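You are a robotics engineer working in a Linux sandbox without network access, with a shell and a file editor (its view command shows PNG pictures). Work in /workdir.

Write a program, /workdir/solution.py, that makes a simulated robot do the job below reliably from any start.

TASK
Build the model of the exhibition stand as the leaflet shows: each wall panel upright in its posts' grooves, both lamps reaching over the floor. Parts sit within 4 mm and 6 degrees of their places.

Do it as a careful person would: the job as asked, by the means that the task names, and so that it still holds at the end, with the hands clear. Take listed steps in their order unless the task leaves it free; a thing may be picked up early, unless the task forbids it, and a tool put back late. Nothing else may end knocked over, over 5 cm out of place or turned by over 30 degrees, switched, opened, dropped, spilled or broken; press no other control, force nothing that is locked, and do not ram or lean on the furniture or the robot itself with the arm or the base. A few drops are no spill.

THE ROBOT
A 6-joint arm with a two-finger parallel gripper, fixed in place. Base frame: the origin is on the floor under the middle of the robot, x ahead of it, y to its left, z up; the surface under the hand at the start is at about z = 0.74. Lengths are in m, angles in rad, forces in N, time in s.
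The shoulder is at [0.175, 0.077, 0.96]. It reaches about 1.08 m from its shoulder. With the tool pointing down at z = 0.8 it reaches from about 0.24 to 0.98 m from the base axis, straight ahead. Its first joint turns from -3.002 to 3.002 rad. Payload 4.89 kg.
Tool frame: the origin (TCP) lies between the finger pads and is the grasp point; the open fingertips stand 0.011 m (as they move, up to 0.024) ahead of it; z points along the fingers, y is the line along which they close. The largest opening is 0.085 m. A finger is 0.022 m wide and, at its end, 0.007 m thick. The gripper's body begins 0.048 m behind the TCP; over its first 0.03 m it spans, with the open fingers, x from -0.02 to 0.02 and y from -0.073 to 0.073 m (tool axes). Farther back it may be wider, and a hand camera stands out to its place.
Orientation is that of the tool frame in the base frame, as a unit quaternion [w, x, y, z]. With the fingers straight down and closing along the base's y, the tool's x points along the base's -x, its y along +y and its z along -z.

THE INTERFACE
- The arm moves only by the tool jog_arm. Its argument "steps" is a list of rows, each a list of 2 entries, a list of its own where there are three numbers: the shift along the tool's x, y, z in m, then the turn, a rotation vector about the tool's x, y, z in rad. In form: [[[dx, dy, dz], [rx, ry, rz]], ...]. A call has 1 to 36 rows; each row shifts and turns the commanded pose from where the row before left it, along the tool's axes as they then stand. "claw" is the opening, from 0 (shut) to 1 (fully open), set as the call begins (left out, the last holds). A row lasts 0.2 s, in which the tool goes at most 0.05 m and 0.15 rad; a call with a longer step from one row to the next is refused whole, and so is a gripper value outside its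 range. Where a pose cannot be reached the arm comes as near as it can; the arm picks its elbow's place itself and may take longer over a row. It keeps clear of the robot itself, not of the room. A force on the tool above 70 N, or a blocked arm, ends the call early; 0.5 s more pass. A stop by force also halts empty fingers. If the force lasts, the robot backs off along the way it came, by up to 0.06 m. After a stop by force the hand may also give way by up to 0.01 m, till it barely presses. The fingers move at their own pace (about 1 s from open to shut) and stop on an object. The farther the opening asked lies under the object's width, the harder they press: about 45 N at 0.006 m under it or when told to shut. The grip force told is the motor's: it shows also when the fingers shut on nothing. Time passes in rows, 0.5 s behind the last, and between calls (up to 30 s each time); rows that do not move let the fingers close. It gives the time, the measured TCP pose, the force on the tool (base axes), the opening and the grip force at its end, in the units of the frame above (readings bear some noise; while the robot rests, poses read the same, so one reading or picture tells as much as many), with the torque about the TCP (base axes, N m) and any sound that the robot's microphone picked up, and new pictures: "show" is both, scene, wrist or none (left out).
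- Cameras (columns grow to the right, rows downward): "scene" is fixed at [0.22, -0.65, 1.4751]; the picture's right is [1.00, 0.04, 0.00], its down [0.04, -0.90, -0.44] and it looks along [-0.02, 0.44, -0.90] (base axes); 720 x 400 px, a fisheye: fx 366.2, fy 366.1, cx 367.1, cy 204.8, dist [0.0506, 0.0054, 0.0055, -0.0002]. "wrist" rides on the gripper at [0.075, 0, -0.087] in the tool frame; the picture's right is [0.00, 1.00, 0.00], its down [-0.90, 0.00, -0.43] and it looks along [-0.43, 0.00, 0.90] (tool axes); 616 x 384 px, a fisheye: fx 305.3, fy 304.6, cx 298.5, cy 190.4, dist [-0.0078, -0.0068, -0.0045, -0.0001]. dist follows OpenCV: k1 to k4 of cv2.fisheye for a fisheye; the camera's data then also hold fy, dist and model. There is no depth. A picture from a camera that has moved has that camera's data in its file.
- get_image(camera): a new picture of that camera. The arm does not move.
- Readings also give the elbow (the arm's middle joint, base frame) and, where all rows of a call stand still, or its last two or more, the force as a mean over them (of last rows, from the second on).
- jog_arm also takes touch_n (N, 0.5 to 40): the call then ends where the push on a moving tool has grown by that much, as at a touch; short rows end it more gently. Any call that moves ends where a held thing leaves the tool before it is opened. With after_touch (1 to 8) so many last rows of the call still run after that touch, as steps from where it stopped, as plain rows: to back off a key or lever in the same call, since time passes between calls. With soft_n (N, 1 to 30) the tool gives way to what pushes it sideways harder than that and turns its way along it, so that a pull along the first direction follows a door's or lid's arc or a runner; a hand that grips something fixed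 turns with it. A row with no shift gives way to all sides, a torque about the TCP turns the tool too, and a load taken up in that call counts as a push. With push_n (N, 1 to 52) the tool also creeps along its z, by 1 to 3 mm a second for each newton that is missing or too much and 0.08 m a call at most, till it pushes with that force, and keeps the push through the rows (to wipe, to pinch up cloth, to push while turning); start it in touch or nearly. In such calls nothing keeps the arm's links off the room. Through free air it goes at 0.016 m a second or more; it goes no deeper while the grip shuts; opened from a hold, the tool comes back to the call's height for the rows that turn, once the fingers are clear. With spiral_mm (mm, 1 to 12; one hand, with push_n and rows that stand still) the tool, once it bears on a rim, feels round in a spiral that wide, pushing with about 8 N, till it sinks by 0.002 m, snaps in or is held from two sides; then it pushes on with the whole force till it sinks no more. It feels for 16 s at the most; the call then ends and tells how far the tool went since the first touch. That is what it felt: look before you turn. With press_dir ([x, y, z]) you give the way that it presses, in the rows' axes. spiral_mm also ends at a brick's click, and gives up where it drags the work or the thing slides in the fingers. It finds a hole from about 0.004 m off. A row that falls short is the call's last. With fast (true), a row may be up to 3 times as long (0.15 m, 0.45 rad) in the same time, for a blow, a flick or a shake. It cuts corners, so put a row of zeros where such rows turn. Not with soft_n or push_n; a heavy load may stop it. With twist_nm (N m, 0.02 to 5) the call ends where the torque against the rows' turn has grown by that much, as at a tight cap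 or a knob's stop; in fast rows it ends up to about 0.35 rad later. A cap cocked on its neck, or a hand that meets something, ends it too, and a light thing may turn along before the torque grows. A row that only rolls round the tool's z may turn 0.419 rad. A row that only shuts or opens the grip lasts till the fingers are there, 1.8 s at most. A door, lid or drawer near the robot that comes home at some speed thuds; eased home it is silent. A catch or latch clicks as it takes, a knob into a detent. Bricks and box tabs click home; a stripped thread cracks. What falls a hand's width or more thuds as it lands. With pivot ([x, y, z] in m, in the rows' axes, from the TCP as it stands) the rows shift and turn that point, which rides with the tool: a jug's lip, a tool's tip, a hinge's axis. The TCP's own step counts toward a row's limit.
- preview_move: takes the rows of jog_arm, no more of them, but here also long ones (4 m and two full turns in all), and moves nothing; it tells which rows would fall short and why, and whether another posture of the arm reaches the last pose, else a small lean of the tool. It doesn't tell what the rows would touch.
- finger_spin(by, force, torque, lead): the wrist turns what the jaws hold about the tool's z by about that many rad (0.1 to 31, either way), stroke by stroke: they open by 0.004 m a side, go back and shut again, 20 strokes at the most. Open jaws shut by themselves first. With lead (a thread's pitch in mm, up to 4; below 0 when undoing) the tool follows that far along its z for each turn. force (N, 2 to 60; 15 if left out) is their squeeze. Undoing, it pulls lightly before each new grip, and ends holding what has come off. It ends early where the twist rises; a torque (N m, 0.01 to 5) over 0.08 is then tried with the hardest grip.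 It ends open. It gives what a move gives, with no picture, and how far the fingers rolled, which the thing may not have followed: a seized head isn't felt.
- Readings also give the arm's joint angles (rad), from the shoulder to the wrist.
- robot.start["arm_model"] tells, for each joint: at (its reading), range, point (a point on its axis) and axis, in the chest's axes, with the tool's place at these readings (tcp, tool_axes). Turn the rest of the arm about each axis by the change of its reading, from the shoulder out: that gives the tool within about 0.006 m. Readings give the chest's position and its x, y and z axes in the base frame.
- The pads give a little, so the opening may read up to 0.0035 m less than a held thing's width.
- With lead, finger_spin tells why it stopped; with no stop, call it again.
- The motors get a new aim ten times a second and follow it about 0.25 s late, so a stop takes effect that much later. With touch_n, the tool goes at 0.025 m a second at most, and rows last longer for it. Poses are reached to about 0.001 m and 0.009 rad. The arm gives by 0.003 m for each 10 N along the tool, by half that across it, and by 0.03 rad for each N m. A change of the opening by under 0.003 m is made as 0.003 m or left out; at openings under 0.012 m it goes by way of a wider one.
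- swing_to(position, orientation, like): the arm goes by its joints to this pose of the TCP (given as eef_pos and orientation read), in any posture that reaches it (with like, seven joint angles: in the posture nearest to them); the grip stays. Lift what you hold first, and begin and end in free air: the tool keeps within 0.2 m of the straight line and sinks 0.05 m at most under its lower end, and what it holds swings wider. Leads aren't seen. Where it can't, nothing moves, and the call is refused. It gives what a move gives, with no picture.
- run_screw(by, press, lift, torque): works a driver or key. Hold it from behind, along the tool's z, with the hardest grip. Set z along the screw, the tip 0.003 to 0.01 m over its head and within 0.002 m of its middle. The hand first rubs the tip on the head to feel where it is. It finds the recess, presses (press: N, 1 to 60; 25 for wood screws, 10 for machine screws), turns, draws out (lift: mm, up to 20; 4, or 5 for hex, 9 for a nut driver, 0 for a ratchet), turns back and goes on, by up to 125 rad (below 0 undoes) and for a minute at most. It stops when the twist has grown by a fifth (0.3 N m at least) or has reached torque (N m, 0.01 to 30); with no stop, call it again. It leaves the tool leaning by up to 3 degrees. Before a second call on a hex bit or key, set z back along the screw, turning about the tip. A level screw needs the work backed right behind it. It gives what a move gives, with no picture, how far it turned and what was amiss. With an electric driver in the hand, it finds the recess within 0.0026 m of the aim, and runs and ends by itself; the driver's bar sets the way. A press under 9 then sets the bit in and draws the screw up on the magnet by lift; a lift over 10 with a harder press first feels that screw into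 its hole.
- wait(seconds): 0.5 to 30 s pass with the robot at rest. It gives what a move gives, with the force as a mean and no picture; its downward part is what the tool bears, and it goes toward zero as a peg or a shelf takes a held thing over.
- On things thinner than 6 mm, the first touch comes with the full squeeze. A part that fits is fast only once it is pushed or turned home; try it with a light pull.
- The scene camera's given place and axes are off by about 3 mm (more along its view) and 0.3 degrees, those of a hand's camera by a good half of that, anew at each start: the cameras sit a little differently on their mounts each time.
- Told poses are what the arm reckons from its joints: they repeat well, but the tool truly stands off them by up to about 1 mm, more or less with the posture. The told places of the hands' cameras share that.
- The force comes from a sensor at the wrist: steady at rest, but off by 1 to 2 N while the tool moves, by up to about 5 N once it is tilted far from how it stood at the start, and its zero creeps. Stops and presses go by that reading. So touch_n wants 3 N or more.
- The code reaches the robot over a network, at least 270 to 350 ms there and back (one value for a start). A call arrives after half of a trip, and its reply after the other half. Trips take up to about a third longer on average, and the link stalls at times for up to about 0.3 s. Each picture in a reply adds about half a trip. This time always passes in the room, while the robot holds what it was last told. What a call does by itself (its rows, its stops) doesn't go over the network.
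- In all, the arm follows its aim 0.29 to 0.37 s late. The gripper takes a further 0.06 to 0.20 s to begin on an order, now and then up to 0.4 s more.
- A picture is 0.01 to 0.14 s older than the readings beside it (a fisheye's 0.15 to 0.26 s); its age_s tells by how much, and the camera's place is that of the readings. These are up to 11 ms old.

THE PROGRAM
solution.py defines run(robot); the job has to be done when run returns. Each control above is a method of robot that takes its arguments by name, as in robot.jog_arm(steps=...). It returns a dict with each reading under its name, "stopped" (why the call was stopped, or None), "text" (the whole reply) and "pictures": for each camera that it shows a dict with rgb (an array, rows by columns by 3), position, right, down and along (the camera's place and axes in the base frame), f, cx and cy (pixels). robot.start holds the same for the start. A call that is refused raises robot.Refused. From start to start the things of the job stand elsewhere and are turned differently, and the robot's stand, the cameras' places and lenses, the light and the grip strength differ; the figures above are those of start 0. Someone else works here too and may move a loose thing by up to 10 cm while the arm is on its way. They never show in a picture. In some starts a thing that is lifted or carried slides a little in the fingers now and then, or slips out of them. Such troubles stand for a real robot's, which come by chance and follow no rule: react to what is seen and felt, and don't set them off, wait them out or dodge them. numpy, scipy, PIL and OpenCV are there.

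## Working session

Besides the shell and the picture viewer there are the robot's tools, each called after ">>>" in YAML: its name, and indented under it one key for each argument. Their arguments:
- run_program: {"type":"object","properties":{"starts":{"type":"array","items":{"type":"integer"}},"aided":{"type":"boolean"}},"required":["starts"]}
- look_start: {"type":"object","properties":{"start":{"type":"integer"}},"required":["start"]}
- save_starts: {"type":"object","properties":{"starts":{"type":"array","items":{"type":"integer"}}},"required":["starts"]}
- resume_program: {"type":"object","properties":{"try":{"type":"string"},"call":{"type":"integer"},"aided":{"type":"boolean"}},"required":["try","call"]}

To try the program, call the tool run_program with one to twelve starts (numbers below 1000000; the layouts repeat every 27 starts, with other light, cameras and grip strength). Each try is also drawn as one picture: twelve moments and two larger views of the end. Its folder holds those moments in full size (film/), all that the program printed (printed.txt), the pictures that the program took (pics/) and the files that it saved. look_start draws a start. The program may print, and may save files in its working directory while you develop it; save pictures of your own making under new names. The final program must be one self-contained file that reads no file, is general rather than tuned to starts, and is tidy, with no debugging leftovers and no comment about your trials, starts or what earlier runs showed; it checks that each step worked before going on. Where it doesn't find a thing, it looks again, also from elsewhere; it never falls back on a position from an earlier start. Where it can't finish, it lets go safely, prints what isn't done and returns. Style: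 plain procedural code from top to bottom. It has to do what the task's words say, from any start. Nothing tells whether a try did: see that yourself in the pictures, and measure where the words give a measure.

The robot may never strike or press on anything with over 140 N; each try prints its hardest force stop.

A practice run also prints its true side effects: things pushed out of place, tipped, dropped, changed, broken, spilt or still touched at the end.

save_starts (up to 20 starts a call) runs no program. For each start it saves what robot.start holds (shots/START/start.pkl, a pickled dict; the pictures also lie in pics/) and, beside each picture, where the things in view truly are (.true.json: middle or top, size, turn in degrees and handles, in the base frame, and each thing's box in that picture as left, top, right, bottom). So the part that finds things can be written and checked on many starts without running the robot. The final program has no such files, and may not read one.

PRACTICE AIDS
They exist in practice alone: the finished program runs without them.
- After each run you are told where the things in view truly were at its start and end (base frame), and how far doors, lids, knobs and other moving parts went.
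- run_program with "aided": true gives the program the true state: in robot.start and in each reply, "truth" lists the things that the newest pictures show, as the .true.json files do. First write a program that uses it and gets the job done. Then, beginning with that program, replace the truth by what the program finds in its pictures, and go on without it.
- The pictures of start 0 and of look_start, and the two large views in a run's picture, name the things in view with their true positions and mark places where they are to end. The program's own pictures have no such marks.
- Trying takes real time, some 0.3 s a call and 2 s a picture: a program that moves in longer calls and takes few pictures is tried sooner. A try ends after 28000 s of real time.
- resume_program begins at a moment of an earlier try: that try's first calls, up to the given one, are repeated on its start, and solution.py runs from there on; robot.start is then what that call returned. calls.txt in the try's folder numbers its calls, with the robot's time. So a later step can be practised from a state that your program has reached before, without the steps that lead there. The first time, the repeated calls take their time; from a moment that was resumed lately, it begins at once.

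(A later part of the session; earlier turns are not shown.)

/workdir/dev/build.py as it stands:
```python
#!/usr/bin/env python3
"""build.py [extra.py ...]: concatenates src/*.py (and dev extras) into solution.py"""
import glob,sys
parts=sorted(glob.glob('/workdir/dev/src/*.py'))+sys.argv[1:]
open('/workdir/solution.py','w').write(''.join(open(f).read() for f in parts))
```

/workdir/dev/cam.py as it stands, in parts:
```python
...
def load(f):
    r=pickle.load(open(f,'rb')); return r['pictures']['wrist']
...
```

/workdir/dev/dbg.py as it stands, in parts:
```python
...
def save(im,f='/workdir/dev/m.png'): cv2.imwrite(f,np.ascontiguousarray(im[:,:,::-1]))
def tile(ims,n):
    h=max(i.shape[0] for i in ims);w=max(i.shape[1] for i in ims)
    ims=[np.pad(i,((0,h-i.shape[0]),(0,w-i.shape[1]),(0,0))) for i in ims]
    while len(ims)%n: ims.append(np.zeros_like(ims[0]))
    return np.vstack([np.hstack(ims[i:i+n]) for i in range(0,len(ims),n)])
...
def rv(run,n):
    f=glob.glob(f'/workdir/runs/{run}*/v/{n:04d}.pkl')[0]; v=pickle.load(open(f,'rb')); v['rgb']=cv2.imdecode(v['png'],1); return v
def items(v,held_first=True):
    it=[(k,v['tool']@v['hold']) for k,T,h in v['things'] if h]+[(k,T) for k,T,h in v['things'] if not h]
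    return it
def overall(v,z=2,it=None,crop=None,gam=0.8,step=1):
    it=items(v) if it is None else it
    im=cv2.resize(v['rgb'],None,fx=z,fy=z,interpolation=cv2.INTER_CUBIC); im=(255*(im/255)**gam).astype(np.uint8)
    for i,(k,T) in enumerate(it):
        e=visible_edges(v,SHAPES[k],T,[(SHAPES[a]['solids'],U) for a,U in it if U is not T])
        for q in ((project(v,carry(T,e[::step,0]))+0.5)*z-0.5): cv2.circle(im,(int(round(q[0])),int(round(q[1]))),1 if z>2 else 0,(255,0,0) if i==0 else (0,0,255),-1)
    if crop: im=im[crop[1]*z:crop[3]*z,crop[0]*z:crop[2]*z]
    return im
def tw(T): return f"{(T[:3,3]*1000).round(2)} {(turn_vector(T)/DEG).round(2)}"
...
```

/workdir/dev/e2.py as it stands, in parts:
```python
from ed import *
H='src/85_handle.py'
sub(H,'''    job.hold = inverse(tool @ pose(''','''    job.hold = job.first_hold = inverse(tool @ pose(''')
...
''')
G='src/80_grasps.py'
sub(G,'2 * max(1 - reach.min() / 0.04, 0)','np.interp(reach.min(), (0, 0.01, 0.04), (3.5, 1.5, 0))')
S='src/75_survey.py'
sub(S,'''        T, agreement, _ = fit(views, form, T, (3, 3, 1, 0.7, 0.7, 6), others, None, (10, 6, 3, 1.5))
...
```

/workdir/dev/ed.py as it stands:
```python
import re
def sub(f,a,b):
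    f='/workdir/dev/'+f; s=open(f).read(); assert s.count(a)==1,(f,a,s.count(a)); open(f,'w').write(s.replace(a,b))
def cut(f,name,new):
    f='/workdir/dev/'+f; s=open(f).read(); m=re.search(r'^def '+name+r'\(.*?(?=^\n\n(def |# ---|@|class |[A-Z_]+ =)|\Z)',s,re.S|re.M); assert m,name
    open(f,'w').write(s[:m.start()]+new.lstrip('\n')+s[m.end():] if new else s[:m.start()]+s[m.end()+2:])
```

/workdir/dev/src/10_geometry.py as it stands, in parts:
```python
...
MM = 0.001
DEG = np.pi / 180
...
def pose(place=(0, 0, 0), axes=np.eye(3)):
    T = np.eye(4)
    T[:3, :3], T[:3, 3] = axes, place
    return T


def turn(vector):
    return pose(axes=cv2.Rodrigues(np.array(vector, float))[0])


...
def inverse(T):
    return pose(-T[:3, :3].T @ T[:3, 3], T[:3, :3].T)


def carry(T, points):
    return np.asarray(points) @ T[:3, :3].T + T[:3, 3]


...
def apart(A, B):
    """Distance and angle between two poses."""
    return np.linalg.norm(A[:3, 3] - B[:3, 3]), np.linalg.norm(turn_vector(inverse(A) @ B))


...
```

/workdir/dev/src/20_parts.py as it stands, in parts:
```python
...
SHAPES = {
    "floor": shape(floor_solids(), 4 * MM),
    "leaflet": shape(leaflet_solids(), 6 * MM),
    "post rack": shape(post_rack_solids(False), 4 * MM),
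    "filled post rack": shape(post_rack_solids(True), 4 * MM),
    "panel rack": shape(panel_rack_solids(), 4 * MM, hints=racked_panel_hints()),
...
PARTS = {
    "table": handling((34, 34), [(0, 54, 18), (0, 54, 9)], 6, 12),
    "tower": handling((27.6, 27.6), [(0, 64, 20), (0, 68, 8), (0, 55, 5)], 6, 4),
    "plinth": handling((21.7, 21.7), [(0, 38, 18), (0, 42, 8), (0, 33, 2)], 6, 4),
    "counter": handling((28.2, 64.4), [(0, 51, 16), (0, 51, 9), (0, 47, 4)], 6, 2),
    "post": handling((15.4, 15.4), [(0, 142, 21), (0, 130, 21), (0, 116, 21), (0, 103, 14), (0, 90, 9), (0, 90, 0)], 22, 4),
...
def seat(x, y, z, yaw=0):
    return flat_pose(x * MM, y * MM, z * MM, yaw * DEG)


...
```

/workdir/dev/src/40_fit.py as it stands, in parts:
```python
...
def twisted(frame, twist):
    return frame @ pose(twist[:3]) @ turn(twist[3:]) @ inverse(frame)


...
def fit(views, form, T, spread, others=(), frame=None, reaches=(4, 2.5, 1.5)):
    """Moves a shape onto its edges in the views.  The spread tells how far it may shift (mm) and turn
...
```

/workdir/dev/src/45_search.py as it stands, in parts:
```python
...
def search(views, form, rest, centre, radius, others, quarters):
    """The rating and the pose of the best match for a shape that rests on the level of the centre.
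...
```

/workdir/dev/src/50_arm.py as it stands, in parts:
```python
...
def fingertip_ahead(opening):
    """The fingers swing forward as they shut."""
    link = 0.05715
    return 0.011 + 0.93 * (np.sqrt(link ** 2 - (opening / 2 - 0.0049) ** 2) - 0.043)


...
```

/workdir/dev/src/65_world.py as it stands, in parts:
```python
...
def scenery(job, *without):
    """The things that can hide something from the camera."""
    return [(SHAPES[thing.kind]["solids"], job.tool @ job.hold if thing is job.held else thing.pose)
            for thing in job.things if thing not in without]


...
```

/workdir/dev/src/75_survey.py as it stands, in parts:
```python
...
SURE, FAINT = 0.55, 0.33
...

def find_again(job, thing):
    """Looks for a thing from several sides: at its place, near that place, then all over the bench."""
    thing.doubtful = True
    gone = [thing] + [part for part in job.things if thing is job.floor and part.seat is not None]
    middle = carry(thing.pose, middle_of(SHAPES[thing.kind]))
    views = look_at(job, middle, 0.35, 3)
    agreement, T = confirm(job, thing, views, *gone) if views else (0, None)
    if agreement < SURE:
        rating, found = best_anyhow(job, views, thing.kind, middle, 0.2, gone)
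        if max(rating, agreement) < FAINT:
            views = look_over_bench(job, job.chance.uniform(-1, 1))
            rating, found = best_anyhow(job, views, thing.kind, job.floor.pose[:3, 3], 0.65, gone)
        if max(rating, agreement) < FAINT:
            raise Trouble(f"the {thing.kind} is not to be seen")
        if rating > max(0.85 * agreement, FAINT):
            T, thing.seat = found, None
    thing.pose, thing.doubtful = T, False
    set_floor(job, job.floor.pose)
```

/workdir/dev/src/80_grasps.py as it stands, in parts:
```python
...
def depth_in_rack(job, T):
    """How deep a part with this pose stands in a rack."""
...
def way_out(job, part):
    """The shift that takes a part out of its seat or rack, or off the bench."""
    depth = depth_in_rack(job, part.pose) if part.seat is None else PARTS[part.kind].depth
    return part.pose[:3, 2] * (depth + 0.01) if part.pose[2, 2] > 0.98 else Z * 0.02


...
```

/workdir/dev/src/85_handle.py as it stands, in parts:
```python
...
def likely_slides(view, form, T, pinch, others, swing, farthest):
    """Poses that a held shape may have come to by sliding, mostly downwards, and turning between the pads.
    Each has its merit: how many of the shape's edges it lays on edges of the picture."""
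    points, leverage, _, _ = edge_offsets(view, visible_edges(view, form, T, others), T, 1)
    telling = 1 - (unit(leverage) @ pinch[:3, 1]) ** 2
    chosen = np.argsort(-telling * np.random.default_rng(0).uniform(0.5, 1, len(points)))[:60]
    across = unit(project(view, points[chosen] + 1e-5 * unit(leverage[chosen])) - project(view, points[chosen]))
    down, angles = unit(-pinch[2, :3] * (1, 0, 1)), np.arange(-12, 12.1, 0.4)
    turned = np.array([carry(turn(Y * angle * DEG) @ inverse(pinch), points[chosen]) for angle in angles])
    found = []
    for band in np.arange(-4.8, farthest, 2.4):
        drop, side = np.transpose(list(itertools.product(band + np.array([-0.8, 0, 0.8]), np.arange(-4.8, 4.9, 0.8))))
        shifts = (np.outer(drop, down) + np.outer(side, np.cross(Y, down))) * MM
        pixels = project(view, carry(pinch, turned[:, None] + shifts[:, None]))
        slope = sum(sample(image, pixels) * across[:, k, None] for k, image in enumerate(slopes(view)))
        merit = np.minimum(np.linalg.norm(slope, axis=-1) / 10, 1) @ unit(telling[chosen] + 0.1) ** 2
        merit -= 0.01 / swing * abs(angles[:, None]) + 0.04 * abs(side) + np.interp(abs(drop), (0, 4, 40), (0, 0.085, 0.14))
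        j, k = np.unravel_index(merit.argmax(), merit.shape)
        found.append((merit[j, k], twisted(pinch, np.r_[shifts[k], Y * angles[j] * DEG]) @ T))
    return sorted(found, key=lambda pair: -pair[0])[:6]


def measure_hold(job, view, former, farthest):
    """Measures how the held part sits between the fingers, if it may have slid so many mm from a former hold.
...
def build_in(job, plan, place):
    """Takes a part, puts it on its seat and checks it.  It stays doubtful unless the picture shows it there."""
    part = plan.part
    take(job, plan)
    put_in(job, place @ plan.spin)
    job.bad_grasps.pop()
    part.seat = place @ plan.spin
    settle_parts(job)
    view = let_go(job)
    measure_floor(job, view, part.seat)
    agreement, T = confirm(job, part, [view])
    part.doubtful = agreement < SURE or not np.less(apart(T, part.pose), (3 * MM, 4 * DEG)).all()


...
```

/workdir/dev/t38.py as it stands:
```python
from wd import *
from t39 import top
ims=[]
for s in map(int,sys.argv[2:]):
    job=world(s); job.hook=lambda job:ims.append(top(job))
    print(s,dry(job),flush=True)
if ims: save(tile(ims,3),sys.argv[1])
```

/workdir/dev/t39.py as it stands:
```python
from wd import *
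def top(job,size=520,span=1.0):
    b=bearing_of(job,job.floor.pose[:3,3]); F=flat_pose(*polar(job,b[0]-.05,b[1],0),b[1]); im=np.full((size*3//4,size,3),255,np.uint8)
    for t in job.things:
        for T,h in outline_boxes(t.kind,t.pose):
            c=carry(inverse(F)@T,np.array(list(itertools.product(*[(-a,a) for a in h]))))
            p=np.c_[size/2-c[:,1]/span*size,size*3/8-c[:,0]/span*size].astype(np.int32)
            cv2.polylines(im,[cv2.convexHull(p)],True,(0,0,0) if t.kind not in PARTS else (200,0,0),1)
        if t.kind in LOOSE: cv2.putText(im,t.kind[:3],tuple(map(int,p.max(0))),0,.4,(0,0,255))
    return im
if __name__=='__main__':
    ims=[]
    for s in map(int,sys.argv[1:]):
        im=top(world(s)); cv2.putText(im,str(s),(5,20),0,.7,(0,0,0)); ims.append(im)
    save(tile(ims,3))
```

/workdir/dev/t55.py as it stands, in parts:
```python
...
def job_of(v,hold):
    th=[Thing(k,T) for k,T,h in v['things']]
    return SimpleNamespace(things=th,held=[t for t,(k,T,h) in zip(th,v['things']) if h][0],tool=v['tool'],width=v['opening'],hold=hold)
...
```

```bash
cd /workdir/dev; cat > t71.py <<'E'
from dbg import *
from t55 import job_of
ims=[]
for run,n in (('025_start275',27),('025_start275',341)):
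    v=rv(run,n); j=job_of(v,v['hold']); a=measure_hold(j,v,v['hold'],45); T=j.tool@j.hold
    t=[t for t in v['truth'] if t['name']=='fascia beam'][0]; print(t, tw(inverse(v['hold'])@j.hold), tw(inverse(v['hold'])))
    it=items(v); it[0]=('beam',T)
    ims.append(overall(v,3,it,(230,0,370,384)))
    form=SHAPES['beam']; pinch=j.tool @ pose(Z * (fingertip_ahead(j.width) - 0.008)); others=scenery(j,j.held)
    T0=fit([v], form, j.tool@v['hold'], (0.3, 0.6, 0.3, 0.2, 0.1, 0.2), others, pinch)[0]
    for m,S in likely_slides(v,form,T0,pinch,others,.7,45):
        U,ag,_=fit([v], form, S, (1, 0.3, 1, 0.1, .7, 0.1), others, pinch, (2.5, 1.5, 1.5)); print('  ',round(m,2),round(ag,2),tw(inverse(pinch)@U@inverse(T0)@pinch))
    for ang in np.arange(-6,6.1,1):
        U,ag,_=fit([v], form, twisted(pinch,np.r_[0,0,0,Y*ang*DEG])@T0, (2, 0.3, 2, 0.1, .05, 0.1), others, pinch, (6,4,2.5, 1.5, 1.5)); print('     ',ang,round(ag,2),tw(inverse(pinch)@U@inverse(T0)@pinch))
save(tile(ims,2))
E
OMP_NUM_THREADS=1 python3 t71.py;  grep -A14 "plan beam" ../runs/025_start275/log.txt | cut -c1-130
```

```text
{'name': 'fascia beam', 'centre': [0.865, 0.198, 0.767], 'size': [0.299, 0.023, 0.022], 'yaw': 26.0, 'tilt': 4, 'foot_top_z': [0.746, 0.788]} [ 0.16  0.37 -1.42] [-0.01  1.95  0.16] [-60.21   0.    31.89] [  0.  179.8   0. ]
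   0.94 0.66 [-0.87  0.2  -0.57] [0.01 1.93 0.15]
   0.91 0.61 [-0.98  0.26 -1.74] [0.01 1.1  0.12]
   0.9 0.66 [-0.74  0.17  0.68] [0.01 2.82 0.17]
   0.88 0.66 [-0.8   0.54 -4.79] [0.01 0.54 0.12]
   0.83 0.6 [0.16 0.44 2.63] [0.01 6.18 0.17]
   0.82 0.52 [0.03 0.32 5.45] [0.   6.63 0.06]
      -6.0 0.49 [ -1.22   0.52 -11.67] [ 0.01 -5.99  0.02]
      -5.0 0.47 [ -1.26   0.57 -10.26] [ 0.01 -4.99 -0.02]
      -4.0 0.66 [ -1.04   0.81 -11.26] [ 0.01 -3.99 -0.01]
      -3.0 0.65 [-1.02  0.78 -9.85] [ 0.01 -2.99  0.  ]
      -2.0 0.66 [-0.99  0.7  -8.3 ] [ 0.01 -1.99  0.02]
      -1.0 0.65 [-0.93  0.61 -6.85] [ 0.01 -0.99  0.07]
      0.0 0.65 [-0.85  0.57 -5.46] [0.01 0.01 0.09]
      1.0 0.66 [-0.75  0.5  -4.13] [0.01 1.   0.14]
      2.0 0.69 [-0.62  0.42 -2.78] [0.01 2.   0.2 ]
      3.0 0.71 [-0.47  0.33 -1.46] [0.01 3.   0.26]
      4.0 0.77 [-0.49  0.41 -1.55] [0.01 4.   0.34]
      5.0 0.71 [-0.3   0.46 -0.3 ] [0.02 5.   0.3 ]
      6.0 0.66 [-0.08  0.53  0.97] [0.02 6.   0.26]
{'name': 'fascia beam', 'centre': [0.423, 0.58, 0.929], 'size': [0.299, 0.023, 0.022], 'yaw': 134.0, 'tilt': 2, 'foot_top_z': [0.912, 0.947]} [-0.76  0.25 -0.3 ] [-0.01  1.07 -0.02] [-60.12   0.    30.81] [  -0.   -179.95   -0.  ]
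   1.0 0.84 [ 0.33  0.03 -0.73] [0.   1.05 0.04]
   0.97 0.83 [ 0.26  0.07 -1.5 ] [0.   0.54 0.  ]
   0.95 0.83 [0.45 0.01 0.4 ] [0.   1.91 0.04]
   0.9 0.65 [-0.24  0.28 -4.84] [ 0.01  0.27 -0.  ]
   0.83 0.81 [ 0.73 -0.    2.57] [0.   3.61 0.03]
   0.82 0.67 [0.98 0.08 4.27] [-0.    4.81 -0.04]
      -6.0 0.49 [-0.19  0.22 -9.17] [ 0.01 -5.99 -0.05]
      -5.0 0.66 [-0.07  0.27 -8.97] [ 0.01 -4.99 -0.09]
      -4.0 0.72 [-0.04  0.33 -7.69] [ 0.01 -3.99 -0.14]
      -3.0 0.76 [-0.01  0.34 -6.26] [ 0.01 -2.99 -0.16]
      -2.0 0.74 [ 0.04  0.27 -4.9 ] [ 0.01 -1.99 -0.12]
      -1.0 0.72 [ 0.11  0.2  -3.54] [ 0.   -0.99 -0.07]
      0.0 0.73 [ 0.21  0.12 -2.18] [ 0.    0.   -0.03]
      1.0 0.84 [ 0.32  0.04 -0.83] [0.   1.   0.03]
      2.0 0.83 [0.46 0.01 0.37] [0.   2.   0.04]
      3.0 0.82 [0.61 0.   1.57] [0.   3.   0.04]
      4.0 0.72 [0.34 0.1  0.23] [0.  4.  0.1]
      5.0 0.6 [0.54 0.16 1.45] [0.   5.   0.04]
      6.0 0.57 [0.76 0.19 2.55] [ 0.    6.   -0.02]
[19]   plan beam 1.0 [-60.     0.    32.16] [  0. 180.   0.] 0.028
[20]   confirm beam 1 0.96 [ 0.22  0.67 -0.48] [ 0.   -0.48 -0.03]
[24]   took 9.9 [0.1  0.   0.06] [0.  0.2 0. ]
[24]   SET_DOWN beam [865.6 198.7 739.8] yaw 25.9 tilt [0. 0.]
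[27]   hold 0.66 [-1.28  0.21 -0.6 ] [ 0.01  1.95 -0.16]
[29]   steer 1 [ 0.42 -0.35  0.94] [ 0.13 -0.82 -0.08]
[30]   POKE beam True [ 0.6  -0.42  0.27] [ 0.07 -0.57 -0.08] [-0.4, -0.5, 1.5]
[32]   confirm beam 1 0.89 [ 0.4  -0.75 -0.87] [-0.15 -0.45 -0.29]
[32] ===== ['plinth'] held None doubt [] 305 s
[32]   DRAW [ -9.4  -42.98  -0.  ] [485.6 670.7 739.8] yaw -46.0 tilt [0. 0.]
[34]   floor True 0.96 [-0.26 -0.05  0.19] [ 0.04  0.06 -0.05]
[41]   drawn [ -9.81 -38.64   0.  ] [ 0.    0.   -0.05] [476.3 631.7 739.8] yaw -46.1 tilt [0. 0.]
[41] ===== ['plinth'] held None doubt ['floor'] 367 s
[44]   confirm floor 3 0.97 [ 0.16  0.33 -0.23] [-0.12 -0.11  0.33]
[44] ===== ['plinth'] held None doubt [] 379 s
--
[333]   plan beam 1.1 [-60.     0.    32.16] [  0. 180.   0.] 0.028
[334]   confirm beam 1 0.91 [ 0.33 -0.13  0.55] [0.05 0.17 0.01]
[338]   took 9.9 [0.15 0.   1.4 ] [ 0.   -0.05  0.  ]
[341]   hold 0.84 [ 0.18  0.28 -0.81] [0.01 1.07 0.02]
[341]   floor True 0.71 [ 0.08  0.69 -0.41] [ 0.02  0.01 -0.01]
[341]   seat [ 0.02  0.05 -0.  ] [0. 0. 0.]
[344]   steer 2 [-0.4   0.36  0.04] [-0.19 -0.06  0.07]
[345]   POKE beam True [ 0.45 -0.07  1.57] [-0.27 -0.46  0.02] [-0.2, -0.1, 1.3]
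[347]   floor True 0.93 [ 0.32 -0.16  0.52] [ 0.01  0.02 -0.06]
[347]   confirm beam 1 0.92 [-0.39  0.11 -0.7 ] [ 0.22 -0.41  0.06]
[348] END 1378
```

View /workdir/dev/m.png

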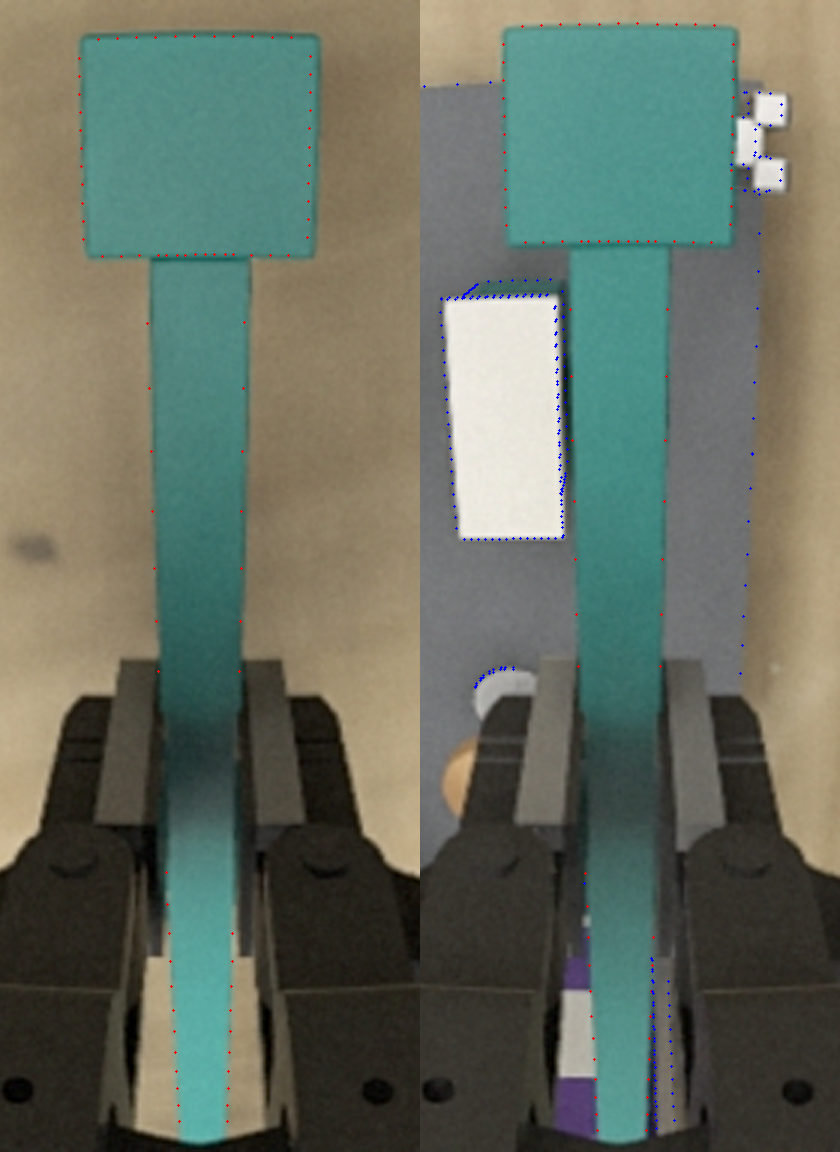

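```bash
cd /workdir/dev; cat > t72.py <<'E'
from dbg import *
for run in sorted(glob.glob('/workdir/runs/02[356]_*')):
    o=[]
    for f in sorted(glob.glob(run+'/v/*.pkl')):
        v=pickle.load(open(f,'rb'))
        if [k for k,T,h in v['things'] if h]==['beam']:
            t=[t for t in v['truth'] if t['name']=='fascia beam']
            if t: o.append((v['calls'],round((t[0]['foot_top_z'][1]-t[0]['foot_top_z'][0]-.022)/.299/DEG,1),v['reply']['finger_force']))
    print(run[-12:],o)
E
python3 t72.py
cat > e3.py <<'E'
from ed import *
H='src/85_handle.py'
sub(H,'np.interp(abs(drop), (0, 4, 40), (0, 0.085, 0.14))','np.interp(drop, (-6, 0, 4, 40), (0.2, 0, 0.085, 0.14))')
sub(H,'''    """Takes a part, puts it on its seat and checks it.  It stays doubtful unless the picture shows it there."""''',
'''    """Takes a part, puts it on its seat and checks it.  It stays doubtful unless the picture shows it there;
    the beam always does, for the picture shows only one of its ends."""''')
sub(H,'''    part.doubtful = agreement < SURE or not np.less(apart(T, part.pose), (3 * MM, 4 * DEG)).all()''',
'''    part.doubtful = agreement < SURE or not sits_at(part, T) or part.kind == "beam"''')
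S='src/75_survey.py'
sub(S,'''def find_again(job, thing):''','''def sits_at(part, T):
    """Whether a pose that was seen bears out the part's seat."""
    corners = SHAPES[part.kind]["corners"]
    raised = (carry(T, corners) - carry(part.pose, corners))[:, 2]
    return np.abs(raised).max() < 4 * MM and np.linalg.norm((T - part.pose)[:2, 3]) < 3.5 * MM


def find_again(job, thing):''')
sub(S,'''            T, thing.seat = found, None
    thing.pose''','''            T = found
    if thing.seat is not None and not sits_at(thing, T):
        thing.seat = None
    thing.pose''')
G='src/80_grasps.py'
sub(G,'''    depth = depth_in_rack(job, part.pose) if part.seat is None else PARTS[part.kind].depth
''','''    over_floor = (np.abs(carry(inverse(job.floor.pose), part.pose[:3, 3])) < SHAPES["floor"]["high"])[:2].all()
    depth = PARTS[part.kind].depth if over_floor else depth_in_rack(job, part.pose)
''')
E
python3 e3.py; grep -h "confirm" ../runs/026_*/log.txt | wc -l; cat > t73.py <<'E'
"""how far are seated parts seen off their seats?"""
from dbg import *
import collections
R=collections.defaultdict(list)
for run in sorted(glob.glob('/workdir/runs/02[56]_*')):
    L=open(run+'/log.txt').read().split('\n')
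    for a,b in zip(L,L[1:]):
        if 'floor True' in a and 'confirm' in b:
            import re
            m=re.search(r'confirm (.*) 1 ([\d.]+) \[([^\]]*)\] \[([^\]]*)\]',b); k=m.group(1)
            T=pose(np.array(m.group(3).split(),float)*MM)@turn(np.array(m.group(4).split(),float)*DEG); c=SHAPES[k]['corners']
            R[k].append((float(m.group(2)),abs((carry(T,c)-c)[:,2]).max()/MM,np.linalg.norm(T[:2,3])/MM))
for k,r in R.items(): r=np.array(r); print(k,len(r),r.min(0)[0],r.mean(0).round(2),r.max(0).round(2)[1:])
E
python3 t73.py
```

```text
023_start245 [(41, 2.3, 34.2)]
023_start259 [(348, 0.6, 34.1)]
023_start260 [(43, 0.6, 24.3), (347, 0.6, 24.6)]
025_start275 [(27, 3.8, 35.5), (341, 2.5, 36.4)]
025_start276 [(422, 0.2, 29.1)]
025_start283 []
025_start294 [(352, 0.2, 30.0)]
025_start295 [(335, 0.6, 34.0)]
025_start296 [(306, 0.6, 33.1)]
026_start271 [(328, 0.6, 30.6)]
026_start272 [(45, 0.4, 33.2), (367, 0.8, 33.1)]
026_start277 [(361, 0.8, 31.4)]
026_start281 [(351, 0.4, 33.2)]
026_start282 [(337, 0.6, 22.9)]
026_start284 [(310, -0.0, 35.0)]
026_start286 [(314, 0.6, 39.6)]
026_start287 [(43, 0.4, 22.0), (361, 0.6, 21.9)]
026_start291 [(319, 0.8, 32.9)]
026_start310 []
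470
plinth 16 0.68 [0.76 0.58 1.01] [0.97 5.14]
tower 16 0.72 [0.87 0.57 0.36] [1.   0.62]
table 16 0.7 [0.84 0.91 0.27] [1.27 0.64]
counter 16 0.72 [0.79 0.78 0.38] [1.4  0.74]
post 89 0.6 [0.75 0.33 0.88] [1.19 2.08]
teal panel 15 0.63 [0.75 0.21 0.71] [0.42 1.46]
white panel 15 0.76 [0.88 0.24 1.15] [0.72 3.48]
orange panel 15 0.71 [0.83 0.35 1.15] [0.77 2.75]
purple panel 14 0.7 [0.84 0.44 0.85] [1.06 3.59]
lamp 28 0.77 [0.85 0.61 0.46] [1.24 0.91]
beam 14 0.85 [0.9  1.85 0.33] [2.76 0.63]
```

```bash
cd /workdir/dev; python3 build.py x_log.py; export OMP_NUM_THREADS=1; (timeout 570 python3 t38.py /tmp/a.png 0 2 4 6 8 10 12 14 16 18 20 22 > /tmp/d0.txt 2>&1 &  timeout 570 python3 t38.py /tmp/b.png 1 3 5 7 9 11 13 15 17 19 21 23 > /tmp/d1.txt 2>&1; wait); cat /tmp/d0.txt /tmp/d1.txt | sort -n
```

```text
0 bea3.6/0 left 0 24s
1 ASIDE:lamp6.8 left 0 43s
2 ASIDE:lamp8.9 ASIDE:beam0.9 DRAW44(0.0) left 0 130s
3 lam3.3/0 left 0 34s
4 pli3.6/-30 left 0 27s
5 ASIDE:beam1.0 DRAW44(0.0) lam3.1/-15 left 0 83s
6 ASIDE:plin0.2 ASIDE:towe5.3 ASIDE:tabl0.1 DRAW44(0.0) left 0 125s
7 ASIDE:lamp0.4 left 0 33s
8  left 0 21s
9  left 0 27s
10  left 0 23s
11 cou4.1/15 left 0 24s
12 ASIDE:lamp7.0 lam3.4/-5 left 0 37s
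13 pos3.9/-60 left 0 41s
14 ASIDE:lamp4.9 tow4.1/-5 lam3.5/-15 left 0 34s
15  left 0 23s
16 ASIDE:post1.7 left 0 31s
17 ASIDE:lamp7.1 ASIDE:beam0.9 DRAW44(0.0) tea4.5/-20 pur7.5/30 left 0 142s
18 lam3.5/0 left 0 31s
19 lam3.4/-20 left 0 22s
20  left 0 25s
21 ASIDE:lamp9.0 left 0 39s
22  left 0 34s
23  left 0 22s
```

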